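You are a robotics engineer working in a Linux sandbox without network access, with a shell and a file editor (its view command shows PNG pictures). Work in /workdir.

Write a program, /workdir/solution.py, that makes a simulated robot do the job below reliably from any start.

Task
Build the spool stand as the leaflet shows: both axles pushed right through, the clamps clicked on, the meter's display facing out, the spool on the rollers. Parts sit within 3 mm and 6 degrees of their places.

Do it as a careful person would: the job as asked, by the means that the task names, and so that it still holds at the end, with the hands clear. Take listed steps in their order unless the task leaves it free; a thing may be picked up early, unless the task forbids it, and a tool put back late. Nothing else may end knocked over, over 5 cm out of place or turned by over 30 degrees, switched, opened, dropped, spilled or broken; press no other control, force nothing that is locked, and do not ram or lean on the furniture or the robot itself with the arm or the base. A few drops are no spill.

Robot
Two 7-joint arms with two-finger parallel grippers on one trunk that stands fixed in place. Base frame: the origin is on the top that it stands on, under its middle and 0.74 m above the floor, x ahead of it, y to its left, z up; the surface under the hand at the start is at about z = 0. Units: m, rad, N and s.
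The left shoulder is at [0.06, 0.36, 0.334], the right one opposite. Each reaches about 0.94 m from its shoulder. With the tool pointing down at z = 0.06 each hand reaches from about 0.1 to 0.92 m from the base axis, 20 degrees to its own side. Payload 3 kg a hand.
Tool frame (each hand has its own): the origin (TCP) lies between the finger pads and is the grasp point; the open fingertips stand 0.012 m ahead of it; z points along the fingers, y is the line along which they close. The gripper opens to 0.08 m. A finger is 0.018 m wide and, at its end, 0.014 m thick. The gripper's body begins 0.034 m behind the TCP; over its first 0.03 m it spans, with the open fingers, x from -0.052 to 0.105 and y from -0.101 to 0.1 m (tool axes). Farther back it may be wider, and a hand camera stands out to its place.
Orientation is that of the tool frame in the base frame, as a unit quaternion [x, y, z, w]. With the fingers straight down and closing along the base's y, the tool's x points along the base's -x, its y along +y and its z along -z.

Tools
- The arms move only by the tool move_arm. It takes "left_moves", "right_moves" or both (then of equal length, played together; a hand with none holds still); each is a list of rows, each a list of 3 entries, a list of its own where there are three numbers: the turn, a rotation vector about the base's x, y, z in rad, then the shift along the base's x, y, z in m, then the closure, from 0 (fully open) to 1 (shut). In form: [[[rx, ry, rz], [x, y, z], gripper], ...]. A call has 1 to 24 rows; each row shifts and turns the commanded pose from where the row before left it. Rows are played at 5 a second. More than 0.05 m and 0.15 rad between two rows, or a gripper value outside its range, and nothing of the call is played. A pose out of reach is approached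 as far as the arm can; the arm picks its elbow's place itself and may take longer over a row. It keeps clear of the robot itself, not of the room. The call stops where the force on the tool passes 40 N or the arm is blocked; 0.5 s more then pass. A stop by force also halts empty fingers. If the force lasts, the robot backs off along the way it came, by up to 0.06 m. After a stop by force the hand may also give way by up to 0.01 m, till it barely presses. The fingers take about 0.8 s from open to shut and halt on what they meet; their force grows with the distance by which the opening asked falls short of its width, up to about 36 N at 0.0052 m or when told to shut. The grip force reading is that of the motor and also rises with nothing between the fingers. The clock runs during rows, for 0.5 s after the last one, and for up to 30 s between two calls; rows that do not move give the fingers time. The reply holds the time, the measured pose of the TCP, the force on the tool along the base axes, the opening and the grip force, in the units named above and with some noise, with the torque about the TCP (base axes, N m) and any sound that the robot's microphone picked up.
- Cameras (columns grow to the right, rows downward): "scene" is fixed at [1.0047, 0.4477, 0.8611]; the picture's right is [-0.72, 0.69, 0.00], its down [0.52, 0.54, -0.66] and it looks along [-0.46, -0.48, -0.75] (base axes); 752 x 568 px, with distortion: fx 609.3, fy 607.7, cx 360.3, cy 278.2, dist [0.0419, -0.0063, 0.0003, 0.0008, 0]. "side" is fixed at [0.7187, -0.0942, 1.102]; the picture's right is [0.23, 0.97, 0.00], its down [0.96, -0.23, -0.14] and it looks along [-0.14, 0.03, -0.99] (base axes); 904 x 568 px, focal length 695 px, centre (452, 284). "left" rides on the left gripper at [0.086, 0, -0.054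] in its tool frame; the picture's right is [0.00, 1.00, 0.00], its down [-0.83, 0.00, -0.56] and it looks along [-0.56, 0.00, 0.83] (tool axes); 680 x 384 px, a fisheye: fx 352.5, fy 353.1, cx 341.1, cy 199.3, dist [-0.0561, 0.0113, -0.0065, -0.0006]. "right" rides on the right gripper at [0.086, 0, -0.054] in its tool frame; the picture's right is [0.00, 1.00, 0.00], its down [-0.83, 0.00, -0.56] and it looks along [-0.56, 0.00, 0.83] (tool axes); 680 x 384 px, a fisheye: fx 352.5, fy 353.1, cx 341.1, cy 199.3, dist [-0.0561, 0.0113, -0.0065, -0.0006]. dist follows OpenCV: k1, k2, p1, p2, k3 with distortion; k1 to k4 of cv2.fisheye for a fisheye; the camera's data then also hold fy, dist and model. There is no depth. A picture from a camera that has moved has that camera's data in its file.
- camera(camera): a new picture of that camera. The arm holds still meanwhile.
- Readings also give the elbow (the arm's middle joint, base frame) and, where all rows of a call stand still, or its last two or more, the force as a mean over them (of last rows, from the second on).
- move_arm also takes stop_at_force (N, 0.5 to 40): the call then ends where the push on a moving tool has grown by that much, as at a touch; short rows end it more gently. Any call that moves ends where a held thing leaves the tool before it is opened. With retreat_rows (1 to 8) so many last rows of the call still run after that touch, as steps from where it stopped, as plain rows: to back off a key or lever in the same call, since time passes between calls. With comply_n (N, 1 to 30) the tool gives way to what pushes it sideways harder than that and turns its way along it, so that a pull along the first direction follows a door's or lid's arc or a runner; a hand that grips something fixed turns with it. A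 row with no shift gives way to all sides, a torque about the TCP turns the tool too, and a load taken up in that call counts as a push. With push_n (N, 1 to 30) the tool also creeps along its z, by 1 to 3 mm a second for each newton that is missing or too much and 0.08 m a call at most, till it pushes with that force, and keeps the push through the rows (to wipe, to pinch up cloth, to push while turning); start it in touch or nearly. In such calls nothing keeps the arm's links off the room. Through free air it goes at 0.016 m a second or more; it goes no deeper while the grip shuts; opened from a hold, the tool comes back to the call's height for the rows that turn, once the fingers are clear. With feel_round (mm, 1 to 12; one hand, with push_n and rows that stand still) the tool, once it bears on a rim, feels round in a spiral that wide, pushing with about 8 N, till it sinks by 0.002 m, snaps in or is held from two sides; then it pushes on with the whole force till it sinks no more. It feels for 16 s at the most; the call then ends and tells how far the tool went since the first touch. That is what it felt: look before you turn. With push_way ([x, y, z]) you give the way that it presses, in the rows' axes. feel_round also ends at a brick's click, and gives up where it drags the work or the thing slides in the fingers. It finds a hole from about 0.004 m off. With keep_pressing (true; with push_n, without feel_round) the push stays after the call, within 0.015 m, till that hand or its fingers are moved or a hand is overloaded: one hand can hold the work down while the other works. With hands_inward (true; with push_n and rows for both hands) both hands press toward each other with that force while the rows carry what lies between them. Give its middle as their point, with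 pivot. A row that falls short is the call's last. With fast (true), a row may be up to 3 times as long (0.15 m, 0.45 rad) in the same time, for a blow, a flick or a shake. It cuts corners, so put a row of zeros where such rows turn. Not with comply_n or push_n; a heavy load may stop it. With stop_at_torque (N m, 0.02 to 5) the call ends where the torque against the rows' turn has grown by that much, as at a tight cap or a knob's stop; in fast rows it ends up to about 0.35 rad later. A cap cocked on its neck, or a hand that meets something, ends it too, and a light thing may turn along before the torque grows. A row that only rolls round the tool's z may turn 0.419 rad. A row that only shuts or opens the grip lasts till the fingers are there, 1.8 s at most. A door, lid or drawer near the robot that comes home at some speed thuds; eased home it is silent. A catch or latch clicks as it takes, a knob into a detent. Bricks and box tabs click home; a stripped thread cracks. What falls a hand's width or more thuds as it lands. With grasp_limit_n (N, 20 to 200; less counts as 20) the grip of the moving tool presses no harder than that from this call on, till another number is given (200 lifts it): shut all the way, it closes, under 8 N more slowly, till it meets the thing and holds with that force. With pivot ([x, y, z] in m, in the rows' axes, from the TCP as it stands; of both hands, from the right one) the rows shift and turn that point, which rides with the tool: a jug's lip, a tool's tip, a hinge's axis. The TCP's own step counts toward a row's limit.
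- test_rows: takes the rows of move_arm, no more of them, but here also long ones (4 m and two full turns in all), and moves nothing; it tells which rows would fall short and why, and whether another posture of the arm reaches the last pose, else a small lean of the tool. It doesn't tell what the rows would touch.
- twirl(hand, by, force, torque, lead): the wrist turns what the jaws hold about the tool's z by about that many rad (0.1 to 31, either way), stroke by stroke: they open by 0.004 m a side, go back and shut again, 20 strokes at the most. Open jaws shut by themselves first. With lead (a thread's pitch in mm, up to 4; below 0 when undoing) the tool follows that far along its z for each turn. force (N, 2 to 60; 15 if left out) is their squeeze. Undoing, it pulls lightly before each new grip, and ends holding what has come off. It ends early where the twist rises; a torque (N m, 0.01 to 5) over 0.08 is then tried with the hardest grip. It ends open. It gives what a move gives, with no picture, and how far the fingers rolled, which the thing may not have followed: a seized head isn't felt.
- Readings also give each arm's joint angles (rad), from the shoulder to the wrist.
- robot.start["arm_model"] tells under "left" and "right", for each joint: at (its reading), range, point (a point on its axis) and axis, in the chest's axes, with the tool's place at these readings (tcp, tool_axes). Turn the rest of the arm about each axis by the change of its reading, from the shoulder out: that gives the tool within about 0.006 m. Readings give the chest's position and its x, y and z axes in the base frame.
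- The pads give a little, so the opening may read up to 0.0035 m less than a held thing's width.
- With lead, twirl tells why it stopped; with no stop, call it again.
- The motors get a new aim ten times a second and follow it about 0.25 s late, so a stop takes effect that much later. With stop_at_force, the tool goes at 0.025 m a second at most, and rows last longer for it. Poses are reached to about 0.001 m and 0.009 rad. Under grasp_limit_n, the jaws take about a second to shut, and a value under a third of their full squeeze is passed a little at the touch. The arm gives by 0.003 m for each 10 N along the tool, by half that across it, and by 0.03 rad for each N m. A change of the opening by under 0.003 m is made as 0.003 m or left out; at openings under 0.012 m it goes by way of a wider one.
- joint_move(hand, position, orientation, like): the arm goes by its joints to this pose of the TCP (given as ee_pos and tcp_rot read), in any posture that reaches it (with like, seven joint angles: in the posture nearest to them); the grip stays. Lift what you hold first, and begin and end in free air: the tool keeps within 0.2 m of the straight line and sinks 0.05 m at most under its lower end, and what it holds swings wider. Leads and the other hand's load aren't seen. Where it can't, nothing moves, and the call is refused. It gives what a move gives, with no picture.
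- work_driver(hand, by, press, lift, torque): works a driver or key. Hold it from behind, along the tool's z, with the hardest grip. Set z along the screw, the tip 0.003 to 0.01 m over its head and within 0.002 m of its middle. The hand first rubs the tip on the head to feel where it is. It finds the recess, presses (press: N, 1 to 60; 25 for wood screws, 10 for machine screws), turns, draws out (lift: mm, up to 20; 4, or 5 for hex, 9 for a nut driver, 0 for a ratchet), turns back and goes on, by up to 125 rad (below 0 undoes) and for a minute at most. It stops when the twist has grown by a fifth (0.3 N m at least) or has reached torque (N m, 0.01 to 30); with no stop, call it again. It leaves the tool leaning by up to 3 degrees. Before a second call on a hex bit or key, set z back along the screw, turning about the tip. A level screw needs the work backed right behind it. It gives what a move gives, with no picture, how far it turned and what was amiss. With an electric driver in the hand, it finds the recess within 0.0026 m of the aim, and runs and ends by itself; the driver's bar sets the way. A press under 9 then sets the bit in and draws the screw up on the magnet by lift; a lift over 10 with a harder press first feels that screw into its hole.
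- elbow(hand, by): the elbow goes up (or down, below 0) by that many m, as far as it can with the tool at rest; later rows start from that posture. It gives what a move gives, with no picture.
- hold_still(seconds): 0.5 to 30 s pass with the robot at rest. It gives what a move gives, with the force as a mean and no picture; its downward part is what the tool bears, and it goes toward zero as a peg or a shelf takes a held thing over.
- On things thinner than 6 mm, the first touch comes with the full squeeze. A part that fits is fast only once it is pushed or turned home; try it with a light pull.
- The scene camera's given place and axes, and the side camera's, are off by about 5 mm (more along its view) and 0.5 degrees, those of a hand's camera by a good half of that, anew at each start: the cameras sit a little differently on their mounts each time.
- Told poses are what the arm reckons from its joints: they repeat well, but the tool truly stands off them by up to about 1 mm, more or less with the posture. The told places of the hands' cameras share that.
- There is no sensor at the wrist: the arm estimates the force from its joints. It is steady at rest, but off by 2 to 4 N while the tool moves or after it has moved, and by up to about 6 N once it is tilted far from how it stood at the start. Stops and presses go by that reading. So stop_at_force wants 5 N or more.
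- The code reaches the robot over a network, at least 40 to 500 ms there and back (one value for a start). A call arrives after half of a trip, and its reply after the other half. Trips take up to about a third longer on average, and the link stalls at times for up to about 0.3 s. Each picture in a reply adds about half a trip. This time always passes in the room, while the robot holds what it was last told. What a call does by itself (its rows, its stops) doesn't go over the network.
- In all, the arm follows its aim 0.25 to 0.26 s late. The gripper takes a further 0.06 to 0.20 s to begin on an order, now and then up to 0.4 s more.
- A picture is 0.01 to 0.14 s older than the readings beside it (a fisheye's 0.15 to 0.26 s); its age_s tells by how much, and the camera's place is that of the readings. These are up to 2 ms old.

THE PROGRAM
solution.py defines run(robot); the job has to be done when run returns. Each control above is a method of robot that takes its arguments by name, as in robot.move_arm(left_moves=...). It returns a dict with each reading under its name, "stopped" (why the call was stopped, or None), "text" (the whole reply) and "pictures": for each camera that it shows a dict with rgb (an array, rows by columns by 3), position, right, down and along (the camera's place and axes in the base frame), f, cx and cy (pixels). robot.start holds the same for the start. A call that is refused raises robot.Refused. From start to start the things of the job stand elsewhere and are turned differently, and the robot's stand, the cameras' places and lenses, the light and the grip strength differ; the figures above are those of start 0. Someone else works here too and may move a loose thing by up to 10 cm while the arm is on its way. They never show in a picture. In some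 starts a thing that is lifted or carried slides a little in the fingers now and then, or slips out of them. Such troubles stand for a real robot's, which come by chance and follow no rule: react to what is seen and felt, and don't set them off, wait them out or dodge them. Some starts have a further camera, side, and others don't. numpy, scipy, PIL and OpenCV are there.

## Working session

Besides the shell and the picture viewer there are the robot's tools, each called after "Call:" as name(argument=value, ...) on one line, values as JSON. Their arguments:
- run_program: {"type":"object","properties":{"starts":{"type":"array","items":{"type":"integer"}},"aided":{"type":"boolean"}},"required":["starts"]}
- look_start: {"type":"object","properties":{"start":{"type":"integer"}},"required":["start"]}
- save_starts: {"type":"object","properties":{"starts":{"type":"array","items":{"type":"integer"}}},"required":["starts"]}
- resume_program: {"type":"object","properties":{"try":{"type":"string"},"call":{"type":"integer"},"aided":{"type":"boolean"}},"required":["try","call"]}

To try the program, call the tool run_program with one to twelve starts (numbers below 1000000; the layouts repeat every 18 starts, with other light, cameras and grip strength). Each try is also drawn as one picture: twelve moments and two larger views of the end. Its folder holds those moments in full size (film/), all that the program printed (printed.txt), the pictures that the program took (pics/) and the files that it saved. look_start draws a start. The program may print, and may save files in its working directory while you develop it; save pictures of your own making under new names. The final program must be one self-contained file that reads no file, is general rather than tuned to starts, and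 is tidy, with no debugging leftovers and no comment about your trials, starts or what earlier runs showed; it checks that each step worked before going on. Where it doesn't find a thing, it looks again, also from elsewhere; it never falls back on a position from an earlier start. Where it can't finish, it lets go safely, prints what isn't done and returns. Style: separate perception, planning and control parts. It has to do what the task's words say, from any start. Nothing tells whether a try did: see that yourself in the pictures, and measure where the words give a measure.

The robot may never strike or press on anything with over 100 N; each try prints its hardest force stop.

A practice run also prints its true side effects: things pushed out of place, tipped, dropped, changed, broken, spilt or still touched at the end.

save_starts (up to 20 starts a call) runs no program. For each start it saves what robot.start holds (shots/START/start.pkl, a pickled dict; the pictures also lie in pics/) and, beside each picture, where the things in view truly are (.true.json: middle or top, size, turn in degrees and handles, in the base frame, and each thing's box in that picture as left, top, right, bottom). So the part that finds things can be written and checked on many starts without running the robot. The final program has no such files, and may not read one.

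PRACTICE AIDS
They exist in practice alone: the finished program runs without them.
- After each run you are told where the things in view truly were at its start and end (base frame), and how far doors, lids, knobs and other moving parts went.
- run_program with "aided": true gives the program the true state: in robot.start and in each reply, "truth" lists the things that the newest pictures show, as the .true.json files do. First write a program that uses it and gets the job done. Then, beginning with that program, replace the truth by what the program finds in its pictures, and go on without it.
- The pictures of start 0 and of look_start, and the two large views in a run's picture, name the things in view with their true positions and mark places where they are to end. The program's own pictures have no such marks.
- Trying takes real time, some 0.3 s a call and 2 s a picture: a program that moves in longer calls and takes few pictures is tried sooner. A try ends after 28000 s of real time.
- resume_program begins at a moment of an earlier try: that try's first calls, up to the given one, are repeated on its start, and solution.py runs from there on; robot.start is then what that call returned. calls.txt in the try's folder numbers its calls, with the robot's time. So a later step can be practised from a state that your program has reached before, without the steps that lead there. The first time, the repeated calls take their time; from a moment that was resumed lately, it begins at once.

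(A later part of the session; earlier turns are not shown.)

```bash
cd /workdir; export OMP_NUM_THREADS=1; cp -r src /tmp/src_033; cat dev/notes.py | head -60; cat dev/seat_eval.py; python dev/notes.py 033_start71 305:325 | cut -c1-200 | head -30
```

```text
"""notes.py RUN [kinds/whats filter] [-p idx,idx] : prints notes with errors against the truth; draws pictures"""
import sys; sys.path.insert(0,'/workdir/dev')
from load import *
def fmt(x):
    if isinstance(x,(float,np.floating)): return '%.2f'%x
    if isinstance(x,np.ndarray): return str(np.round(six(x),1)) if x.shape==(4,4) else str(np.round(x,2))
    if isinstance(x,(tuple,list)): return '('+' '.join(fmt(y) for y in x)+')'
    return str(x)[:60]
def truth_err(log,i,kind,pose):
    if kind is None or pose is None or kind not in KIND: return None
    while i>0 and log[i][0]!='camera': i-=1
    m=carry(pose,KIND[kind].shape.middle); T=[t for t in (log[i][2].get('truth') or []) if kind_of(t)==kind]
    if not T: return None
    t=min(T,key=lambda t:np.linalg.norm(np.array(t['centre'])-m)); return (m-t['centre'])*1000
def picture_at(log,notes,i):
    while log[i][0]!='camera': i-=1
    side=log[i][1]['camera']; ms=[n[3] for n in notes if n[1]=='mount' and n[5]==side and n[0]<=max(i,25)]
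    return Picture(unpack(log[i][2])['pictures'][side],ms[-1] if ms else np.eye(4))
if __name__=='__main__':
    log,notes=runlog(sys.argv[1]); a=sys.argv[2:]
    if a and a[0]=='-p':
        ims=[]; labs=[]
        for i in map(int,a[1].split(',')):
            ns=[n for n in notes if n[0]==i and n[2] in KIND and n[1] not in('misfit',)]
            last={}
            for n in ns: last[(n[1],n[2],len(last) if n[1]=='cheek' else 0)]=Body(KIND[n[2]].shape,n[3])
            ims.append(overlay(picture_at(log,notes,i),list(last.values()) if len(a)<3 else [])); labs.append(i)
        sheet(ims,2,labels=labs)
    else:
        lo,hi=0,1e9
        if a and ':' in a[0]: lo,hi=map(int,a.pop(0).split(':'))
        for i,what,kind,pose,x,y in notes:
            if lo<=i<=hi and (what not in('go','mount','cheek','load','state') and not a or what in a or kind in a and what not in('cheek',)):
                e=truth_err(log,i,kind,pose) if what not in('push','click','misfit') else None
                print(i,what,kind or '', (str(np.round(six(pose),1)) if what in('stand','mount') else ''),fmt(x),fmt(y),'' if e is None else 'err '+str(np.round(e,1)))
"""seat_eval.py: the seated check on empty and on filled seats, in pictures taken after a release"""
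import sys; sys.path.insert(0,'/workdir/dev')
from load import *
import load
from notes import picture_at
rows=[]
def N(what,part,pose,a,b):
    if what=='seated': rec.update(found=a,col=b)
    if what=='misfit': rec.update(mis=b)
load.NOTE=N
for name in sys.argv[1:]:
    name=name.split('/')[-1]; log,notes=runlog(name)
    for n in notes:
        if n[1]!='seated': continue
        i=n[0]; job,step=job_at(name,i); s=job.scene
        if not job.done(step): continue
        p=picture_at(log,notes,i); side=log[i][1]['camera']; a=job.arms[side=='right']
        p.screens=[Body(fingers_shape(round(a.width)),a.pose)]
        k=STEPS.index(step)
        for j in (k-1,k,k+1):
            if not 0<=j<16: continue
            st=STEPS[j]; old=next((q for q in s.parts if q.step is st),None)
            part=old or Part(st.kind.shape,s.seat(st),st.kind); keep=part.pose; part.display_seen=True
            rec={}; ok=s.fit_seated(part,st,p); part.pose=keep
            rows.append((name,i,j,j-k,bool(ok),rec.get('found'),rec.get('col'),rec.get('mis')))
pickle.dump(rows,open('/tmp/seat_rows.pkl','wb'))
for kind in dict.fromkeys(st.kind for st in STEPS):
    for d in (0,-1,1):
        R=[r for r in rows if STEPS[r[2]].kind is kind and r[3]==d]
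        if R: print(kind.name,d,'ok %d/%d'%(sum(r[4] for r in R),len(R)),'found',np.percentile([r[5] for r in R],[0,10,50,90,100]),'col',np.percentile([r[6] for r in R],[0,10,50,90,100]))
307 confirm roller  0.85 (0.93 True) err [ 0.1  1.  -0.2]
313 trouble   0 the roller slipped out of the hand 
316 stand base [499.9 -10.4   8.3  -0.    0.    0.9] 0.83 0 
316 seated roller  0.76 (0.54 False) err [80.7  0.9  3.6]
316 misfit roller  0 (2.85 0.30 0.62) 
319 confirm axle  0.82 (0.73 True) err [ 0.2  0.6 -0.2]
319 misfit axle  0 (227.98 83.68 1.07) 
319 misfit axle  0 (227.98 31.16 1.07) 
323 confirm axle  0.87 (1.05 True) err [ 1.1  1.4 -0.1]
```

```bash
cd /workdir; cat src/40_search.py
```

```text
# ---------------------------------------------------------------------------------------------
# Perception: finding things by their colours
# ---------------------------------------------------------------------------------------------

# Classes of pixels: the mean and the spread of their tints, counted from the board's own tint.
PIXEL_CLASSES = {
    "board": ((0, 0, -0.15), (0.05, 0.05, 0.4)), "wood": ((-0.08, -0.05, 0.5), (0.07, 0.07, 0.3)),
    "brown": ((0.13, -0.14, -0.7), (0.06, 0.07, 0.4)), "shade": ((0.05, -0.03, -1.6), (0.15, 0.13, 0.4)),
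    "grey": ((-0.19, 0.19, 0.3), (0.06, 0.06, 0.4)), "dark": ((-0.16, 0.17, -0.9), (0.06, 0.06, 0.45)),
    "blue": ((-0.6, 0.73, -0.5), (0.17, 0.15, 0.7)), "purple": ((0.35, 0.95, -0.6), (0.2, 0.2, 0.7)),
    "red": ((0.6, 0.16, -0.6), (0.28, 0.1, 0.7)), "orange": ((0.33, -0.3, -0.3), (0.14, 0.2, 0.5)),
    "green": ((-1.2, -0.6, -0.1), (0.35, 0.2, 0.6)), "yellow": ((-0.03, -0.85, 0.2), (0.08, 0.25, 0.6)),
    "display": ((-0.26, 0, 0), (0.05, 0.06, 0.35)),
}
# How much a class of pixels speaks for a part's colour; any class that isn't named speaks against it.
LIKENESS = {
    "grey": {"grey": 1, "dark": 0.5},
    "steel": {"grey": 1, "dark": 1, "shade": 0.3, "red": 0.3, "brown": 0, "orange": 0, "board": -0.3},
    "dark": {"dark": 1, "shade": 1, "grey": 0.8, "brown": 0.2, "red": -0.3, "board": -0.5},
    "red": {"red": 1.5, "shade": 0.3, "brown": 0.3, "orange": 0.3, "dark": 0, "grey": -0.3, "board": -0.3},
    "orange": {"orange": 1, "brown": 0.5, "red": 0.3, "shade": 0, "board": -0.3, "wood": -0.5},
    "blue": {"blue": 1}, "purple": {"purple": 1}, "green": {"green": 1}, "yellow": {"yellow": 1},
    "display": {"display": 1.5, "wood": 0.3, "grey": 0, "board": 0.3, "dark": 0, "brown": 0, "shade": 0},
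    "board": {"board": 1, "brown": 1, "shade": 1}, "anything": dict.fromkeys(PIXEL_CLASSES, 1),
}
VOTES = {colour: np.float32([likeness.get(name, -1) for name in PIXEL_CLASSES])
         for colour, likeness in LIKENESS.items()}


def tints(picture):
    """For each pixel the logarithms of red over green, of blue over green, and of green."""
    red, green, blue = np.moveaxis(np.log(cv2.GaussianBlur(picture.rgb, None, 0.6) + 4), -1, 0)
    return np.stack([red - green, blue - green, green], -1)


def is_brown(tint):
    return (tint[..., 0] > 0.08) & (tint[..., 0] - tint[..., 1] > 0.25)


def flat_grid(xs, ys, z):
    return np.stack(np.broadcast_arrays(*np.meshgrid(xs, ys), z), -1)


def covers(shape, pose, points):
    """Whether points lie clearly over or under a level slab."""
    points = carry(invert(pose), points)
    return ((points > shape.low + 3 * MM) & (points < shape.high - 3 * MM))[..., :2].all(-1)


def find_board(pictures):
    """The board's pose, as the outline with the darker brown inside and the brighter wood outside."""
    centre, span = np.array([0.45, 0, 0]), np.arange(-200, 201) * 4 * MM
    grid = flat_grid(span, span, 0.0)
    contrast = 0
    for picture in pictures:
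        tint = sample(tints(picture), picture.project(centre + grid + BOARD.middle), 0)
        brown, light = np.float32(is_brown(tint)), tint[..., 2]
        around = cv2.GaussianBlur(brown * light, None, 4) / (cv2.GaussianBlur(brown, None, 4) + 1e-3)
        contrast = contrast + brown * np.clip(light - around, -0.12, 0.12)
    matches = []
    for yaw in np.arange(-90, 90, 2) * DEG:
        outside = (np.abs(grid[80:-80, 80:-80] @ turn(yaw * Z)) - BOARD.high)[..., :2].max(-1)
        outline = np.float32(np.sign(outside) * (np.abs(outside) < 12 * MM))
        _, score, _, (column, row) = cv2.minMaxLoc(cv2.matchTemplate(contrast, outline, cv2.TM_CCORR))
        matches.append((score, make_pose(centre + grid[row + 120, column + 120], turn(yaw * Z))))
    return fit_edges(Body(BOARD, highest(matches)), pictures, [], (6, 6, 0.1, 0.01, 0.01, 1))[0]


def mottled(tint, classes):
    """The patches in which warm tints change from bead to bead, as they do on the cartridge."""
    warm = np.float32([name in ("board", "wood", "brown", "orange") for name in PIXEL_CLASSES])[classes]
    share, mean, square = (cv2.GaussianBlur(warm * (tint[..., 0] - tint[..., 1]) ** k, None, 2.5) for k in range(3))
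    patches = np.uint8(warm * (square * share - mean ** 2) > (0.075 * share) ** 2)
    patches = cv2.morphologyEx(patches, cv2.MORPH_CLOSE, np.ones((3, 3)))
    return cv2.morphologyEx(patches, cv2.MORPH_OPEN, np.ones((7, 7))) > 0


def classify(picture, board):
    """The class of each pixel; the board that the picture shows tells its exposure and colour cast."""
    tint = tints(picture)
    points = carry(board, flat_grid(np.linspace(-0.15, 0.15, 30), np.linspace(-0.43, 0.43, 86), BOARD_TOP))
    pixels = picture.project(points.reshape(-1, 3))
    seen = sample(tint, pixels[None], 0)[0]
    seen = seen[is_brown(seen)]
    tint -= np.median(seen, axis=0) if len(seen) > 30 else np.float32([0.2, -0.24, 4.7])
    costs = [(((tint - np.float32(mean)) / np.float32(spread)) ** 2).sum(-1) + np.float32(2 * np.log(spread).sum())
             for mean, spread in PIXEL_CLASSES.values()]
    classes = np.argmin(costs, axis=0).astype(np.uint8)
    classes[mottled(tint, classes)] = list(PIXEL_CLASSES).index("orange")
    return classes


class Evidence:
    """What a picture says for and against each colour; if `novel`, only beyond what known bodies account for."""

    def __init__(self, picture, known, novel):
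        self.picture, self.known = picture, known
        self.explained = np.zeros(picture.classes.shape, bool)
        outlines = {}
        for body in (*picture.screens, *known) if novel else ():
            for colour, wire in zip(body.shape.colours, body.shape.wires):
                pixels = picture.project(carry(body.pose, wire))
                pixels = pixels[pixels[:, 0] > -999].round().astype(np.int32)
                if len(pixels) > 2:
                    mask = outlines.setdefault(colour, np.zeros(picture.classes.shape, np.uint8))
                    cv2.fillConvexPoly(mask, cv2.convexHull(pixels), 1)
        for colour, mask in outlines.items():
            self.explained |= (cv2.dilate(mask, np.ones((5, 5))) > 0) & (VOTES[colour][picture.classes] >= 0)
        self.maps = {}

    def votes(self, colour, pixels):
        if colour not in self.maps:
            votes = VOTES[colour][self.picture.classes]
            self.maps[colour] = np.where(self.explained, np.minimum(votes, 0), votes)
        return sample(self.maps[colour], pixels, 0)

    def support(self, body, shifts=np.zeros((1, 3)), rays=20):
        """For each of a body's colours: its votes at some shifts, summed over its area, and that area."""
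        picture = self.picture
        towards = body.middle - picture.eye
        axes = turn(swing(Z, unit(towards)))
        flat = (body.corners - picture.eye) @ axes
        flat = flat[:, :2] / np.maximum(flat[:, 2:], 10 * MM)
        low, high = flat.min(0), flat.max(0)
        pitch = np.sqrt(np.prod(high - low)) / rays
        ways = flat_grid(*(np.arange(a + pitch / 2, b, pitch) for a, b in zip(low, high)), 1.0).reshape(-1, 3) @ axes.T
        entries = body.entries(picture.eye, picture.eye + ways)
        hit = np.isfinite(entries.min(0))
        points = picture.eye + ways[hit] * entries.min(0)[hit, None]
        shown = picture.shows(points, self.known)
        colours = np.array(body.shape.colours)[entries.argmin(0)[hit][shown]]
        pixels = picture.project(points[shown] + shifts[:, None])
        rows = [np.r_[self.votes(colour, pixels[:, colours == colour]).sum(1), (colours == colour).sum()]
                if colour in colours else np.zeros(len(shifts) + 1) for colour in dict.fromkeys(body.shape.colours)]
        return np.array(rows) * pitch ** 2 * np.linalg.norm(towards)


def agreement(body, views):
    """How well the pictures agree with a body's colours, the worst of them counting most; from -1 to about 1."""
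    votes, areas = sum(view.support(body) for view in views).T
    overall = votes.sum() / (areas.sum() + 1e-9)
    return (overall + min([overall, *(votes / (areas + 1e-9))[areas > 0.12 * areas.sum()]])) / 2


def standing_out(body, views):
    """How well the pictures agree with a body's colours, less what speaks for these all round it as well."""
    shifts = 1.2 * body.shape.radius * np.array([rotation[0] for rotation in turns(Z, 8)])
    support = sum(view.support(body, shifts, 10).sum(0) for view in views)
    return agreement(body, views) - max(0.0, np.median(support[:-1]) / (support[-1] + 1e-9))


def patch_likeness(mark, views, grid, pitch):
    """How much the pictures show a patch of a mark's colours and size at each point of a level grid."""
    total, weight = 0, 0.3
    for view in views:
        pixels = view.picture.project(grid)
        sharpness = view.picture.inside(pixels, 5) * 0.3 / np.linalg.norm(grid - view.picture.eye, axis=-1)
        votes = np.max([view.votes(colour, pixels) for colour in mark.by_colour], axis=0)
        total, weight = total + sharpness * np.maximum(2 * votes - 1, 0), weight + sharpness
    too_big = np.ones((2 * int(mark.radius / pitch) + 3,) * 2)
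    return cv2.morphologyEx(cv2.GaussianBlur(total / weight, None, 0.25 * mark.radius / pitch), cv2.MORPH_TOPHAT, too_big)


def likely_places(kind, views, board, most, around=None, tumbled=False):
    """Where on the bench, or round a place, the pictures show a kind's mark at its usual height or at any."""
    mark, pitch = kind.mark, 3 * MM
    centre, half = BENCH.middle, BENCH.high - BENCH.middle
    if around is not None:
        centre, half = carry(invert(board), around), np.full(3, 0.04 + mark.radius)
    spans = [middle + np.arange(-size - 0.12, size + 0.12, pitch) for middle, size in zip(centre[:2], half)]
    heights = np.arange(4, 80, 8) * MM if tumbled else [mark.middle[2] - kind.shape.low[2]]
    flat = np.array([flat_grid(*spans, BOARD_TOP + height) for height in heights])
    grids = carry(board, flat)
    likeness = np.array([patch_likeness(mark, views, grid, pitch) for grid in grids])
    likeness *= covers(BENCH, board, grids[0]) & (np.abs(flat[0] - centre) < half)[..., :2].all(-1)
    places = []
    while len(places) < most and likeness.max() > 0.06:
        places.append(grids[np.unravel_index(likeness.argmax(), likeness.shape)])
        likeness[:, np.linalg.norm((grids[0] - places[-1])[..., :2], axis=-1) < 0.6 * mark.radius + 8 * MM] = 0
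    return places


def distinct(kind, rotations, by):
    """Those of some rotations that make a part look different from all before them."""
    kept = np.zeros((1, 3, 3))
    for rotation in rotations:
        if np.abs(rotation @ kind.alike - kept[:, None]).max((2, 3)).min() > by:
            kept = np.vstack([kept, [rotation]])
    return kept[1:]


def resting_poses(kind, place, ground, ups):
    """The ways in which a part can lie on level ground with its mark over a place and one of some sides up."""
    slenderness = 2 * kind.shape.radius / (kind.shape.high - kind.shape.low).min()
    yaws = turns(Z, 12 + 2 * int(1.5 * slenderness))
    for rotation in distinct(kind, (yaw @ turn(swing(unit(up), Z)) for up in ups for yaw in yaws), 0.1):
        body = Body(kind.shape, make_pose(place - rotation @ kind.mark.middle, rotation))
        yield moved(body.pose, (ground - body.corners[:, 2].min()) * Z)


def tumbled_poses(kind, place):
    """Poses in which a part has its mark at a place, turned in all ways."""
    rotations = distinct(kind, Rotation.random(2000, 0).as_matrix(), 0.22 if kind.round else 0.36)
    return [make_pose(place - rotation @ kind.mark.middle, rotation) for rotation in rotations]


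def best_shift(shape, pose, views, shifts):
    support = sum(view.support(Body(shape, pose), shifts)[:, :-1].sum(0) for view in views)
    return support.max(), moved(pose, shifts[support.argmax()])


def match_colours(kind, poses, views, tumbled):
    """Those of some poses that fit the colours in the pictures best, once they are shifted and turned a little."""
    steps = np.linspace(-1, 1, 5 if tumbled else 9) * (8 * MM + 0.25 * kind.mark.radius)
    shifts = np.array(list(itertools.product(steps, steps, steps if tumbled else [0])))
    axes, sizes = (np.eye(3), (16, 10, 6, 3)) if tumbled else ([Z], (7, 3))
    matches = [best_shift(kind.shape, pose, views, shifts) for pose in poses]
    for _, pose in sorted(matches, key=lambda match: -match[0])[:3 + 5 * tumbled]:
        for size, axis in itertools.product(sizes, axes):
            middle = carry(pose, kind.shape.middle)
            pose = highest(best_shift(kind.shape, moved(pose, rotation=k * size * DEG * axis, about=middle), views, shifts / 4)
                           for k in (-1, 0, 1))
        yield pose
```

```bash
cd /workdir; export OMP_NUM_THREADS=1; cat src/20_kit.py
```

```text
# ---------------------------------------------------------------------------------------------
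# The kit, the bench and the hand
# ---------------------------------------------------------------------------------------------

@dataclass
class Grip:
    """Where a part may be pinched: a spot (mm), the closing axis, the width there, how far the TCP may stay
    behind the spot, how little the grip is liked, and the room that the open jaws leave on each side."""
    spot: tuple
    axis: np.ndarray
    width: float
    backs: tuple
    cost: float = 0.0
    room: float = 9.0


@dataclass(eq=False)
class Kind:
    """A kind of part, whose frame is parallel to the base's when it is seated.

    It can lie with any of `rests` up, looks and fits the same under the rotations `alike`, and is
    looked for by the colours in `tells`, or else by the first of its colours.
    """
    name: str
    shape: Shape
    rests: list
    alike: list
    grips: list = ()
    tells: tuple = ()

    @property
    def round(self):
        return len(self.alike) > 2

    @cached_property
    def mark(self):
        """The piece of it that it is looked for by."""
        return Shape(**{colour: self.shape.by_colour[colour] for colour in self.tells or self.shape.colours[:1]})


def turns(axis, count):
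    return [turn(axis * 2 * np.pi * k / count) for k in range(count)]


def both_ends(rotations):
    return [rotation @ flip for rotation in rotations for flip in turns(Z, 2)]


def cheek_solids():
    solids = [box(-60, 60, -6, 6, 0, 20), box(-12.7, 12.7, -6, 6, 20, 23)]
    for s in SIGNS:
        solids += [box(s * 12.7, s * 28.4, -6, 6, 20, 37), box(s * 51.6, s * 60, -6, 6, 20, 37),
                   box(s * 28.4, s * 51.6, -4.4, 4.4, 20, 23)]
        for side in SIGNS:
            solids += [box(s * x0, s * x1, side * 4.4, side * 6, 20, top)
                       for x0, x1, top in ((28.4, 34.5, 37), (34.5, 45.5, 28), (45.5, 51.6, 37))]
    return solids


def base_solids():
    solids = [box(-97.5, 97.5, -57.6, 57.6, 0.8, 9.4), *tray(0, 0, 15.3, 19.3, 2.1, 10, 17.8),
              *tray(83, 0, 8.1, 25.1, 2.2, 10, 18.5), *tray(-85, 0, 7, 7, 2.2, 10, 26.9)]
    for side in SIGNS:
        solids += tray(0, side * 36, 61.2, 7.2, 2, 10, 22.5)
        for x in (-40, 40):
            solids += [box(x + x0, x + x1, side * 11, side * 17, 10, top)
                       for x0, x1, top in ((-15.7, -12.65, 47), (-12.65, 12.65, 31.7), (12.65, 15.7, 47))]
    return solids


BASE = Kind("base", Shape(3.0, grey=base_solids()), [Z], [np.eye(3)])
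CARTRIDGE = Kind(
    "cartridge", Shape(orange=[box(-13.9, 13.9, -17.9, 17.9, 0, 25.3)], grey=[box(-14, 14, -18, 18, 25.3, 28)]),
    [Z, X, Y, -Z], turns(Z, 2),
    [Grip((0, 0, 20), Y, 36, (7, 3)), Grip((0, 0, 14), Z, 28, (0, 6), 2),
     *(Grip((0, 0, z), axis, width, (0, 7), 2) for z in (4, 14) for axis, width in ((X, 28), (Y, 36)))],
    ("orange", "grey"))
CHEEK = Kind(
    "cheek", Shape(blue=cheek_solids()), [Z, Y, -Z], turns(Z, 2),
    [*(Grip((x, 0, 29), Y, 12, (8,)) for x in (-40, 40)), *(Grip((x, 0, 12), Y, 12, (0, 8), 3) for x in (-40, 0, 40)),
     *(Grip((x, 0, 18.5), Z, 37, (0, 8, 11), 2) for x in (-54, -21, 21, 54)), Grip((0, 0, 11.5), Z, 23, (8, 11), 2, 5)])
BEARING = Kind(
    "bearing", Shape(1.2, steel=[cylinder(1, 11, -3.42, 3.42), cylinder(1, 5.8, -3.6, 3.6)],
                     red=[cylinder(1, 8.8, -3.51, 3.51)]),
    [Z, Y], both_ends(turns(Y, 24)),
    [Grip((0, 0, 0), Y, 7, (13.5,)), *(Grip((0, 0, 0), r @ X, 22, (4, 9.5, 11.2), 3) for r in turns(Y, 12)[:6])],
    ("steel", "red"))
ROLLER = Kind(
    "roller", Shape(dark=[cylinder(1, 12, -26, 26), *(cylinder(1, 16, s * 26, s * 29) for s in SIGNS)]),
    [Z, Y], both_ends(turns(Y, 24)),
    [Grip((0, 0, 0), r @ X, 24, (4,)) for r in turns(Y, 24)[:12]] + [Grip((0, 0, 0), Y, 58, (0, 8), 3)])
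AXLE = Kind(
    "axle", Shape(steel=[cylinder(1, 4.0, -46, 42), cylinder(1, 2.8, -51, -46)],
                  red=[cylinder(1, 9, 42.6, 57.4), cylinder(1, 8.4, 42, 58)]),
    [Z, Z + 0.056 * Y], turns(Y, 24),
    [Grip((0, 53.5, 0), r @ X, 18, (3, 5)) for r in turns(Y, 24)[:12]] + [Grip((0, 10, 0), X, 7.6, (3, 7), 3)],
    ("red",))
CLAMP = Kind(
    "clamp", Shape(yellow=[box(-60, 60, -6, 6, 20, 28), box(-27, 27, -6, 6, 12, 20), box(-12, 12, -6, 6, 0, 12),
                           *(box(s * 54, s * 60, -6, 6, 12, 20) for s in SIGNS)]),
    [Z, Y, -Z], turns(Z, 2),
    [Grip((0, 0, 22), Y, 12, (4,)), Grip((0, 0, 6), Y, 12, (0, 7), 3),
     Grip((0, 0, 14), Z, 28, (0, 7.5), 2), *(Grip((x, 0, 24), Z, 8, (0, 7.5), 2) for x in (-40, 40))])
GUIDE = Kind(
    "guide", Shape(green=[box(-6, 6, -6, 6, 0, 68), cylinder(0, 12, -6, 6, (0, 0, 68))]),
    [Z, X, Y + 0.088 * Z], turns(Z, 2),
    [Grip((0, 0, 68), X, 12, (3,)), Grip((0, 0, 68), Y, 24, (3, 7.5), 1),
     *(Grip((0, 0, z), axis, 12, (0, 7.5), 2) for z in (20, 44) for axis in (X, Y))])
DISPLAY = box(5.5, 7, -20.4, 20.4, 11, 30.3)
METER = Kind(
    "meter", Shape(dark=[box(-7, 6, -24, 24, 0, 32)], display=[DISPLAY]),
    [Z, X, -X, -Z, Y], [np.eye(3)],
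    [Grip((0, 0, 22), X, 14, (4,)), Grip((0, 0, 22), Y, 48, (4,), 1), *(Grip((0, 0, z), Y, 48, (6.5, 11), 2) for z in (3, 17)),
     *(Grip((0, y, 16), Z, 32, (0, 6.5), 1) for y in (-10, 0, 10)),
     *(Grip((0, y, 22), X, 14, (4,), 1) for y in (-14, 14))])
SPOOL = Kind(
    "spool", Shape(3.0, 26, purple=[cylinder(1, 62, -19.5, 19.5)], grey=[cylinder(1, 70, s * 19.5, s * 22) for s in SIGNS]),
    [Z, Y], both_ends(turns(Y, 24)), [Grip((0, 0, 0), Y, 44, (50,), room=13), Grip((48, 0, 0), X, 44, (19,), 6)],
    ("purple", "grey"))
KINDS = (SPOOL, BASE, CHEEK, CLAMP, GUIDE, AXLE, CARTRIDGE, ROLLER, METER, BEARING)


@dataclass(eq=False)
class Step:
    """A step of the leaflet: a part's place in the base's frame (mm) and how it goes in.

    It goes in along `way` at `pace` mm a row, and is guided over the last `depth` mm. It is let go `drop` mm
    short of its place, or up to `slack` mm earlier if it meets a force of `touch` N; one that has to bear on a stop
    is pushed up to `beyond` mm further, and one that `clicks` is pressed home. `follows` marks the axes along which
    the place moves with the cheeks, which have play in their slots. It is best checked from the sides in `shows_from`.
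    """
    kind: Kind
    place: tuple
    depth: float
    drop: float = 0.5
    follows: tuple = (0, 0, 0)
    way: tuple = (0, 0, -1)
    clicks: bool = False
    pace: float = 2.0
    touch: float = 8.0
    slack: float = 3.2
    beyond: float = 0.0
    shows_from: tuple = ()

    @property
    def rise(self):
        """How far over its place the part is held to be seen together with the stand."""
        return (min(self.depth, 28) + 12) * MM


STEPS = [
    Step(CARTRIDGE, (0, 0, 10), 7.5),
    *(Step(CHEEK, (0, y, 10), 12.8) for y in (36, -36)),
    *(Step(BEARING, (x, y, 44), 14, 3.5, (1, 1, 0), slack=4) for y in (36, -36) for x in (-40, 40)),
    *(Step(ROLLER, (x, 0, 43.4), 28, 2, (0, 1, 0)) for x in (-40, 40)),
    *(Step(AXLE, (x, 0, 43.6), 93, 0.3, (1, 1, 0), (0, -1, 0), pace=1.5, touch=5, slack=2, beyond=2) for x in (-40, 40)),
    *(Step(CLAMP, (0, y, 35.6), 11.5, 2.5, (1, 1, 0), clicks=True) for y in (36.8, -36.8)),
    Step(GUIDE, (-85, 0, 10), 16.6),
    Step(METER, (83, 0, 10), 8.5, shows_from=(X,)),
    Step(SPOOL, (0, 0, 115), 10, slack=2.5),
]

# The leaflet lies on a wedge and leans back by 30 degrees; it is found by the figure at its lower right.
SHEET = Shape(10.0, anything=[box(-3, 0, -210, 210, 0, 297)])
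LEAFLET = Shape(10.0, anything=[box(-back, 0, -211, 211, low, 297) for back, low in ((25, 0), (65, 25), (128, 55))])
FIGURE = Kind("leaflet", Shape(purple=[box(-1, 0, 90, 163, 32, 56)], grey=[box(-1, 0, 50, 203, 0, 7)],
                               yellow=[box(-1, 0, 90, 163, z, z + 8) for z in (19, 61)]),
              [X + 1.732 * Z], [np.eye(3)])

# The kit board, its label, the wall at the end of the bench and the bench's top, in the board's frame.
BOARD = Shape(8.0, anything=[box(-160, 160, -440, 440, 0, 8)])
BOARD_TOP = 8 * MM
LABEL = Shape(10.0, steel=[box(128, 156, -425, -295, 7, 8)])
WALL = Shape(40.0, anything=[box(-700, 90, -760, -605, 0, 1000)])
BENCH = Shape(100.0, anything=[box(-300, 204, -595, 590, -30, 0)])


def forks(ys, inner, seat, top):
    """Forks that a rod lies in."""
    return [box(x0, x1, y - 2.5, y + 2.5, 8, z) for y in ys
            for x0, x1, z in ((-inner - 3, -inner, top), (-inner, inner, seat), (inner, inner + 3, top))]


# The board's cradles: the kind that they hold, their shape, and the places (mm) of the parts in them.
CRADLES = [(kind, Shape(board=solids), make_pose(np.array(place) * MM)) for kind, solids, places in (
    (CHEEK, tray(0, 0, 61.5, 7.2, 2, 8, 18), [(70, y, 8) for y in (-395, -333)]),
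    (CLAMP, tray(0, 0, 13, 7.2, 2, 8, 18), [(-85, y, 8) for y in (-395, -333)]),
    (BEARING, tray(0, 0, 12, 4.3, 2, 8, 18), [(x, y, 19) for x in (40, 110) for y in (-255, -195)]),
    (ROLLER, forks((-14, 14), 12.6, 14, 25), [(x, -225, 26) for x in (-120, -50)]),
    (AXLE, forks((-28, 30), 4.5, 17, 23.5), [(x, 228, 21) for x in (55, 115)]),
    (GUIDE, tray(0, 0, 7, 7, 2, 8, 22), [(-60, -125, 8)]),
    (SPOOL, tray(0, 0, 32, 24, 3, 8, 21), [(-70, 330, 80)])) for place in places]

# The robot's post and the columns of its arms, in the base frame.
TRUNK = Shape(20.0, anything=[cylinder(2, 48, 0, 170), cylinder(2, 25, 0, 350, (-25, 0, 0)), *(
    cylinder(2, radius, 0, top, (60, s * 360, 0)) for s in SIGNS for radius, top in ((98, 150), (75, 400)))])

# The tool's frame: fingers down, the hand camera's place, and the way in which it sees best.
DOWN = np.diag([-1.0, 1.0, -1.0])
CAMERA = np.array([86, 0, -54]) * MM
SIGHT = turn(-27 * DEG * Y) @ Z
WIDEST = 80
PADS = Shape(1.0, dark=[box(-8.5, 8.7, s * 40, s * 49.3, -5.5, 9.5) for s in SIGNS])
BETWEEN_PADS = Shape(anything=[box(-10, 10, -42, 42, -8, 11)])
HAND_BODY = Shape(4.0, anything=[
    box(-24, 24, -101, 101, -44, -34), box(-33, 33, -103, 103, -100, -44), box(-53, -30, -22, 22, -90, -42),
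    box(68, 111, -24, 24, -94, -43), box(30, 75, -18, 18, -104, -60), cylinder(2, 52, -230, -100)])


@lru_cache(maxsize=None)
def fingers_shape(opening):
    """The fingers in the tool's frame, with the jaws so many mm apart."""
    return Shape(4.0, anything=[box(-half, half, s * opening / 2, s * (opening / 2 + out), z0, z1) for s in SIGNS
                                for half, out, z0, z1 in ((9, 14.2, -6, 12), (9.5, 20, -15, -6), (10.5, 26.5, -36, -15))])


@lru_cache(maxsize=None)
def hand_shape(opening):
    return Shape(4.0, anything=fingers_shape(opening).by_colour["anything"] + HAND_BODY.by_colour["anything"])
```

```bash
cd /workdir; export OMP_NUM_THREADS=1; python dev/notes.py 033_start71 -p 316,296 x; python dev/notes.py 033_start71 280:305 seated | head
```

```text
294 seated roller  0.92 (0.84 False) err [ 0.   1.3 -1.1]
```

View /tmp/s.png

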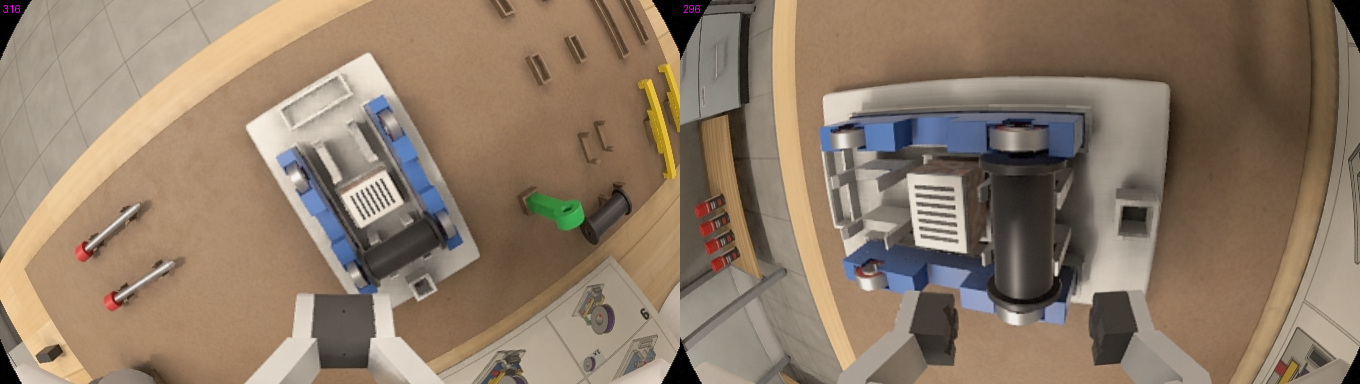

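```bash
cd /workdir; export OMP_NUM_THREADS=1; sed -n 1,258p src/10_geometry.py
```

```text
"""Builds the spool stand from the kit on the bench, in the order of its leaflet.

Parts: geometry, the kit's description, perception, planning, control and the job itself.
Poses are 4 x 4 matrices and lengths are in metres, but shapes are written in millimetres.
"""
import contextlib
import itertools
from dataclasses import dataclass
from functools import cached_property, lru_cache

import cv2
import numpy as np
from scipy.ndimage import gaussian_filter1d
from scipy.spatial.transform import Rotation

MM = 1e-3
DEG = np.pi / 180
X, Y, Z = np.eye(3)
SIGNS = (-1, 1)


class Trouble(Exception):
    """A step did not work."""


# ---------------------------------------------------------------------------------------------
# Geometry
# ---------------------------------------------------------------------------------------------

def highest(scored):
    """The thing with the highest score among (score, thing) pairs."""
    return max(scored, key=lambda pair: pair[0])[1]


def unit(vector):
    return vector / (np.linalg.norm(vector) + 1e-12)


def turn(vector):
    """The rotation matrix of a rotation vector."""
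    return Rotation.from_rotvec(vector).as_matrix()


def turn_between(start, end):
    """The rotation vector, in outer axes, that takes the axes of one pose to those of another."""
    return Rotation.from_matrix(end[:3, :3] @ start[:3, :3].T).as_rotvec()


def swing(start, end):
    """The shortest rotation vector that takes one unit vector to another."""
    axis = np.cross(start, end)
    size = np.arctan2(np.linalg.norm(axis), start @ end)
    return unit(axis if size < 3.14 else np.cross(start, np.roll(start, 1))) * size


def make_pose(position=(0, 0, 0), rotation=None):
    pose = np.eye(4)
    pose[:3, 3] = position
    if rotation is not None:
        pose[:3, :3] = rotation
    return pose


def invert(pose):
    return make_pose(-pose[:3, :3].T @ pose[:3, 3], pose[:3, :3].T)


def carry(pose, points):
    """Points given in a pose's frame, in the outer frame."""
    return np.asarray(points) @ pose[:3, :3].T + pose[:3, 3]


def moved(pose, shift=(0, 0, 0), rotation=(0, 0, 0), about=None):
    """A pose turned about a point (its origin by default) and shifted, all in outer axes."""
    about = pose[:3, 3] if about is None else about
    matrix = turn(rotation)
    return make_pose(about + matrix @ (pose[:3, 3] - about) + shift, matrix @ pose[:3, :3])


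def distance(first, second):
    return float(np.linalg.norm(first[:3, 3] - second[:3, 3]))


def angle(first, second):
    return float(np.linalg.norm(turn_between(first, second)))


def box(x0, x1, y0, y1, z0, z1):
    """A solid, as (axis, centre, half size); a box has no axis."""
    low, high = np.array([x0, y0, z0]) * MM, np.array([x1, y1, z1]) * MM
    return -1, (low + high) / 2, np.abs(high - low) / 2


def cylinder(axis, radius, start, end, centre=(0, 0, 0)):
    centre, half = np.array(centre, float), np.full(3, float(radius))
    centre[axis], half[axis] = (start + end) / 2, abs(end - start) / 2
    return axis, centre * MM, half * MM


def tray(x, y, half_x, half_y, wall, z0, z1):
    """Four walls round an opening."""
    return ([box(x - half_x - wall, x + half_x + wall, y + s * half_y, y + s * (half_y + wall), z0, z1)
             for s in SIGNS]
            + [box(x + s * half_x, x + s * (half_x + wall), y - half_y, y + half_y, z0, z1) for s in SIGNS])


class Shape:
    """A union of boxes and cylinders, given by colour, whose edges are sampled every `step` mm.

    A `bore` is the radius (mm) of a hole along its y axis, which counts for distances alone.
    """

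    def __init__(self, step=2.0, bore=-np.inf, **by_colour):
        solids = [solid for group in by_colour.values() for solid in group]
        self.by_colour = by_colour
        self.colours = [colour for colour, group in by_colour.items() for _ in group]
        self.axes, self.centres, self.halves = (np.array(column) for column in zip(*solids))
        self.step, self.bore = step * MM, bore * MM
        self.cylinders = [(j, axis, [k for k in range(3) if k != axis])
                          for j, axis in enumerate(self.axes) if axis >= 0]
        self.corners = [self._corners(*solid) for solid in solids]
        self.wires = [self._wire(*solid) for solid in solids]
        self.low, self.high = (self.centres - self.halves).min(0), (self.centres + self.halves).max(0)
        self.middle, self.radius = (self.low + self.high) / 2, np.linalg.norm(self.high - self.low) / 2

    @staticmethod
    def _corners(axis, centre, half):
        if axis < 0:
            return centre + half * np.array(list(itertools.product(SIGNS, repeat=3)))
        ring = [(end, np.cos(t), np.sin(t)) for end in SIGNS for t in np.arange(24) * np.pi / 12]
        return centre + half * np.roll(ring, axis, axis=1)

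    def _wire(self, axis, centre, half):
        """Points all along one solid's edges, and round its side if it is a cylinder."""
        spans = [np.linspace(-1, 1, int(2 * h / self.step) + 2) for h in half]
        if axis < 0:
            unit = [np.roll([(t, a, b) for t in spans[k] for a in SIGNS for b in SIGNS], k, axis=1) for k in range(3)]
            return centre + half * np.vstack(unit)
        ring = [(along, np.cos(t), np.sin(t)) for along in spans[axis] for t in np.arange(24) * np.pi / 12]
        return centre + half * np.roll(ring, axis, axis=1)

    def _along(self, half):
        count = max(1, int((2 * half - 1.5 * MM) / self.step))
        return ((np.arange(count) + 0.5) / count * 2 - 1) * max(0, 1 - 0.75 * MM / half)

    @cached_property
    def creases(self):
        """Points and tangents of the edges of the union."""
        rows = []
        for axis, centre, half in zip(self.axes, self.centres, self.halves):
            if axis >= 0:
                count = int(9 * half[axis - 1] / self.step)
                for end, t in itertools.product(SIGNS, np.arange(count) * 2 * np.pi / count):
                    rows.append((centre + half * np.roll((end, np.cos(t), np.sin(t)), axis),
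                                 np.roll((0, -np.sin(t), np.cos(t)), axis), np.roll(X, axis)))
                continue
            for k in np.flatnonzero(half > 1.4 * MM):
                for t, a, b in itertools.product(self._along(half[k]), SIGNS, SIGNS):
                    rows.append((centre + half * np.roll((t, a, b), k), np.roll(X, k), np.roll(Y, k)))
        points, tangents, sides = np.array(rows).transpose(1, 0, 2)
        filled = sum(self.distance(points + 0.05 * MM * (a * sides + b * np.cross(tangents, sides))) < 0
                     for a in SIGNS for b in SIGNS)
        return points[filled % 2 == 1], tangents[filled % 2 == 1]

    def edges(self, eye):
        """Points and tangents of the creases and of the cylinders' limbs that are in sight of a point."""
        points, tangents = ([part] for part in self.creases)
        for j, axis, _ in self.cylinders:
            _, u, v = np.roll(eye - self.centres[j], -axis)
            spread = np.arccos(min(1.0, self.halves[j, axis - 1] / np.hypot(u, v)))
            limbs = [(along, np.cos(t), np.sin(t)) for along in self._along(self.halves[j, axis])
                     for t in np.arctan2(v, u) + spread * np.array(SIGNS)]
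            points.append(self.centres[j] + self.halves[j] * np.roll(limbs, axis, axis=1))
            tangents.append(np.tile(np.roll(X, axis), (len(limbs), 1)))
        points, tangents = np.vstack(points), np.vstack(tangents)
        seen = self.entries(eye, points, -0.15 * MM).min(0) >= 1
        return points[seen], tangents[seen]

    def distance(self, points):
        """Signed distance of points from the surface."""
        offsets = points.T[:, None] - self.centres.T[..., None]
        excess = np.abs(offsets) - self.halves.T[..., None]
        for j, _, (u, v) in self.cylinders:
            excess[u, j], excess[v, j] = np.hypot(offsets[u, j], offsets[v, j]) - self.halves[j, u], -1
        solid = (np.sqrt((np.maximum(excess, 0) ** 2).sum(0)) + np.minimum(excess.max(0), 0)).min(0)
        return np.maximum(solid, self.bore - np.hypot(points[:, 0], points[:, 2]))

    def entries(self, eye, points, margin):
        """At what share of the way from the eye to each point each solid, grown by a margin, is entered."""
        halves = np.maximum(self.halves + margin, 1e-5).T[..., None]
        origin = (eye - self.centres).T[..., None] / halves
        ray = np.ascontiguousarray((points - eye).T + 1e-12)[:, None] / halves
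        middle, half = -origin / ray, np.abs(1 / ray)
        enter, leave = (middle - half).max(0), (middle + half).min(0)
        for j, _, across in self.cylinders:
            start, way = origin[across, j, 0], ray[across, j]
            a, b = (way ** 2).sum(0), start @ way
            root = np.sqrt(np.maximum(b * b - a * (start @ start - 1), 0))
            enter[j], leave[j] = np.maximum(enter[j], (-b - root) / a), np.minimum(leave[j], (-b + root) / a)
        return np.where((enter < leave) & (leave > 0), enter, np.inf)


@dataclass(eq=False)
class Body:
    """A shape at a pose."""
    shape: Shape
    pose: np.ndarray

    @property
    def middle(self):
        return carry(self.pose, self.shape.middle)

    @property
    def corners(self):
        return carry(self.pose, np.vstack(self.shape.corners))

    @property
    def wire(self):
        return carry(self.pose, np.vstack(self.shape.wires))

    def entries(self, eye, points, margin=0.0):
        inverse = invert(self.pose)
        return self.shape.entries(carry(inverse, eye), carry(inverse, points), margin)

    def hides(self, eye, points):
        """Which of some points the body hides from an eye."""
        towards, rays = self.middle - eye, points - eye
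        shares = np.clip(rays @ towards / (rays ** 2).sum(1), 0, 1)
        hidden = np.linalg.norm(shares[:, None] * rays - towards, axis=1) < self.shape.radius
        if hidden.any():
            hidden[hidden] = self.entries(eye, points[hidden], 0.5 * MM).min(0) < 1
        return hidden

    def overlaps(self, other):
        """Whether the middle of one of the body's solids lies inside another body."""
        return other.gap_to_points(carry(self.pose, self.shape.centres), MM) < 0

    def gap_to_points(self, points, limit):
        """The least distance to any of the points, or the limit if that is less."""
        points = carry(invert(self.pose), points)
        near = points[((points > self.shape.low - limit) & (points < self.shape.high + limit)).all(1)]
        return min(limit, self.shape.distance(near).min()) if len(near) else limit

    def gap(self, others, limit):
        """The least distance to any of the other bodies, or the limit if that is less."""
        wire = self.wire
        for other in others:
            if np.linalg.norm(other.middle - self.middle) < other.shape.radius + self.shape.radius + limit:
                limit = other.gap_to_points(wire, limit)
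                limit = self.gap_to_points(other.wire, limit)
        return limit


def clearance(bodies, obstacles, limit):
    """How far some bodies keep from the bench's top and from the obstacles, up to a limit."""
    for body in bodies:
        limit = body.gap(obstacles, min(limit, body.corners[:, 2].min()))
    return limit
```

```bash
cd /workdir; cat src/30_camera.py; cat dev/sub.py; cat dev/build.sh; ls runs | tail -40 | tr '\n' ' '
```

```text
# ---------------------------------------------------------------------------------------------
# Perception: pictures and edge fitting
# ---------------------------------------------------------------------------------------------

class Picture:
    """A picture with its camera's pose and lens, and the bodies that ride in front of that camera."""

    def __init__(self, data, mount=np.eye(4), screens=()):
        self.rgb = np.asarray(data["rgb"], np.float32)
        axes = Rotation.from_matrix(np.column_stack([data["right"], data["down"], data["along"]])).as_matrix()
        self.pose = make_pose(data["position"], axes) @ mount
        self.size = np.array(self.rgb.shape[1::-1])
        self.focal = np.array([data["f"], data.get("fy", data["f"])])
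        self.centre = np.array([data["cx"], data["cy"]])
        self.fisheye = data.get("model") == "fisheye"
        self.dist = np.array(data.get("dist", np.zeros(5)), float)
        self.screens = list(screens)
        self.classes = None

    @property
    def eye(self):
        return self.pose[:3, 3]

    def project(self, points):
        """The pixels of points; those outside the lens's field come out far off the picture."""
        x, y, z = np.moveaxis((points - self.eye) @ self.pose[:3, :3], -1, 0)
        off_axis = np.arctan2(np.hypot(x, y), z)
        if self.fisheye:
            scale = off_axis * np.polyval([*self.dist[::-1], 1], off_axis ** 2) / (np.hypot(x, y) + 1e-12)
            u, v = x * scale, y * scale
        else:
            k1, k2, p1, p2, k3 = self.dist
            x, y = x / np.maximum(z, 1e-6), y / np.maximum(z, 1e-6)
            square = x * x + y * y
            scale = np.polyval([k3, k2, k1, 1], square)
            u = x * scale + 2 * p1 * x * y + p2 * (square + 2 * x * x)
            v = y * scale + 2 * p2 * x * y + p1 * (square + 2 * y * y)
        pixels = np.stack([u, v], -1) * self.focal + self.centre
        return np.where(off_axis[..., None] < (1.06 if self.fisheye else 0.85), pixels, -1000.0)

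    def inside(self, pixels, border):
        return ((pixels > border) & (pixels < self.size - 1 - border)).all(-1)

    def shows(self, points, others):
        """Which points are in the picture with nothing in front of them."""
        shown = self.inside(self.project(points), 5)
        for body in (*self.screens, *others):
            shown[shown] = ~body.hides(self.eye, points[shown])
        return shown


def sample(image, pixels, outside=None):
    """An image's values at a grid of pixels; off the image, those of its border or the value given."""
    pixels = pixels.astype(np.float32)
    mode = cv2.BORDER_REPLICATE if outside is None else cv2.BORDER_CONSTANT
    return cv2.remap(image, pixels[..., 0], pixels[..., 1], cv2.INTER_LINEAR, borderMode=mode,
                     borderValue=(outside or 0,) * 4)


def find_steps(picture, pixels, normals, reach):
    """The offsets and weights of the clearest steps in colour along a line through each pixel."""
    pitch = 1 / 3
    offsets = np.arange(-reach - 2, reach + 2, pitch)
    lines = pixels[:, None] + offsets[:, None] * normals[:, None]
    tangents = normals[:, None, ::-1] * (1, -1)
    colours = sum(sample(picture.rgb, lines + side * tangents) for side in (-2, -1, 0, 1, 2)) / 5
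    slope = np.linalg.norm(gaussian_filter1d(colours, 0.7 / pitch, axis=1, order=1), axis=2) / pitch
    before, here, after = slope[:, :-2], slope[:, 1:-1], slope[:, 2:]
    contrast = np.maximum(here - 2.5, 0) / (colours[:, 1:-1].mean(2) + 40)
    weights = np.where((here >= before) & (here > after), contrast / (contrast + 0.06), 0)
    places = offsets[1:-1] + pitch * np.clip((before - after) / (2 * (before - 2 * here + after) - 1e-9), -1, 1)
    best = np.argsort(-weights, axis=1)[:, :3 + int(reach / 4)]
    return np.take_along_axis(places, best, 1).T, np.take_along_axis(weights, best, 1).T


def visible_edges(picture, body, others, frame, most):
    """Pixels on a body's edges, their normals, and how they move along these as the body moves in a frame."""
    points, tangents = body.shape.edges(carry(invert(body.pose), picture.eye))
    points, tangents = carry(body.pose, points), tangents @ body.pose[:3, :3].T
    along = (picture.project(points + 0.1 * MM * tangents) - picture.project(points)) / 0.1
    length = np.linalg.norm(along, axis=1)
    chosen = np.flatnonzero(picture.shows(points, others) & (length > 0.3) & (length < 50))
    chosen = chosen[np.linspace(0, len(chosen) - 1, min(most, len(chosen))).astype(int)]
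    points, normals = points[chosen], along[chosen, ::-1] * (1, -1) / length[chosen, None]
    pixels = picture.project(points)
    slopes = np.column_stack([((picture.project(points + 1e-6 * axis) - pixels) * normals).sum(1) / 1e-6
                              for axis in frame[:3, :3].T])
    return pixels, normals, np.hstack([slopes, np.cross(carry(invert(frame), points), slopes)])


def fit_edges(body, pictures, others, spread, frame=None):
    """Lays a body's edges on those in the pictures; gives its pose and the share of its edges found.

    `spread` tells how far (mm along, then degrees about the axes of `frame`) the body may be from its
    pose. The search starts from many poses within that, and then narrows in on the best of them.
    """
    frame = make_pose(body.middle) if frame is None else frame
    spread = np.array(spread) * np.repeat([MM, DEG], 3)
    random = np.random.default_rng(0)
    change, found = np.zeros(6), 0.0

    def changed():
        return frame @ make_pose(change[:3], turn(change[3:])) @ invert(frame) @ body.pose

    for starts, share, most in ((120, 1.0, 160), (30, 0.25, 300), (1, 0.0, 700), (1, 0.0, 700)):
        views = [visible_edges(picture, Body(body.shape, changed()), others, frame, most) for picture in pictures]
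        slopes = np.vstack([view[2] for view in views]) * spread
        if len(slopes) < 12:
            return changed(), 0.0
        scatter = share * np.sqrt((slopes ** 2).sum(1).mean())
        steps = [find_steps(picture, *view[:2], np.clip(3 * scatter, 4, 48))
                 for picture, view in zip(pictures, views) if len(view[0])]
        places, weights = (np.hstack(column).astype(np.float32, "C") for column in zip(*steps))
        tries = random.normal(0, 1.2 * share, (starts, 6))
        tries[0] = 0
        trust = min(0.6, 150 / len(slopes))
        for width in np.geomspace(np.clip(scatter / 2.5, 1, 6), 1.2 if starts > 1 else 0.7, 7):
            misses = places - (tries @ slopes.T).astype(np.float32)[:, None]
            pulls = weights * np.exp(-0.5 * (misses / np.float32(width)) ** 2)
            total = pulls.sum(1)
            weighted = (trust / width * total / (total + 0.3))[..., None] * slopes
            pull = np.einsum("kmi,km->ki", weighted, (pulls * misses).sum(1) / (total + 1e-9))
            pull -= tries + change / spread
            tries += np.linalg.solve(weighted.transpose(0, 2, 1) @ slopes + np.eye(6), pull[..., None])[..., 0]
        best = np.argmax(pulls.max(1).mean(1) - 0.004 * ((tries + change / spread) ** 2).sum(1))
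        change += tries[best] * spread
        found = ((np.abs(misses[best]) < 1.2) & (weights > 0.25)).any(0).mean()
    return changed(), found
import glob
def sub(f,a,b,n=1):
    f=glob.glob(f'/workdir/src/{f}*')[0]; s=open(f).read(); assert s.count(a)>=1,(f,a); assert n==0 or s.count(a)==n,(f,a,s.count(a)); open(f,'w').write(s.replace(a,b))
def between(f,a,b,new):
    """replaces from the start of a up to (not including) b; b=None: to the end"""
    f=glob.glob(f'/workdir/src/{f}*')[0]; s=open(f).read(); i=s.index(a); j=len(s) if b is None else s.index(b,i+1); open(f,'w').write(s[:i]+new+s[j:])
#!/bin/bash
# build.sh [final]  : concatenates src/*.py (+ dev hooks unless 'final') into solution.py
cd /workdir; cat src/*.py > solution.py
[ "$1" = final ] || cat dev/hooks.py ${1:+dev/$1} >> solution.py
python -m py_compile solution.py && wc -l solution.py
026_start34 027_start36 027_start43 027_start48 028_start37 028_start38 028_start39 029_start40 029_start41 029_start42 029_start44 029_start45 029_start46 030_start47 030_start49 030_start50 030_start51 030_start52 030_start53 030_start54 030_start55 030_start56 030_start57 030_start58 030_start59 031_start16 032_start34 032_start52 033_start60 033_start61 033_start62 033_start63 033_start64 033_start65 033_start66 033_start67 033_start68 033_start69 033_start70 033_start71 
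```

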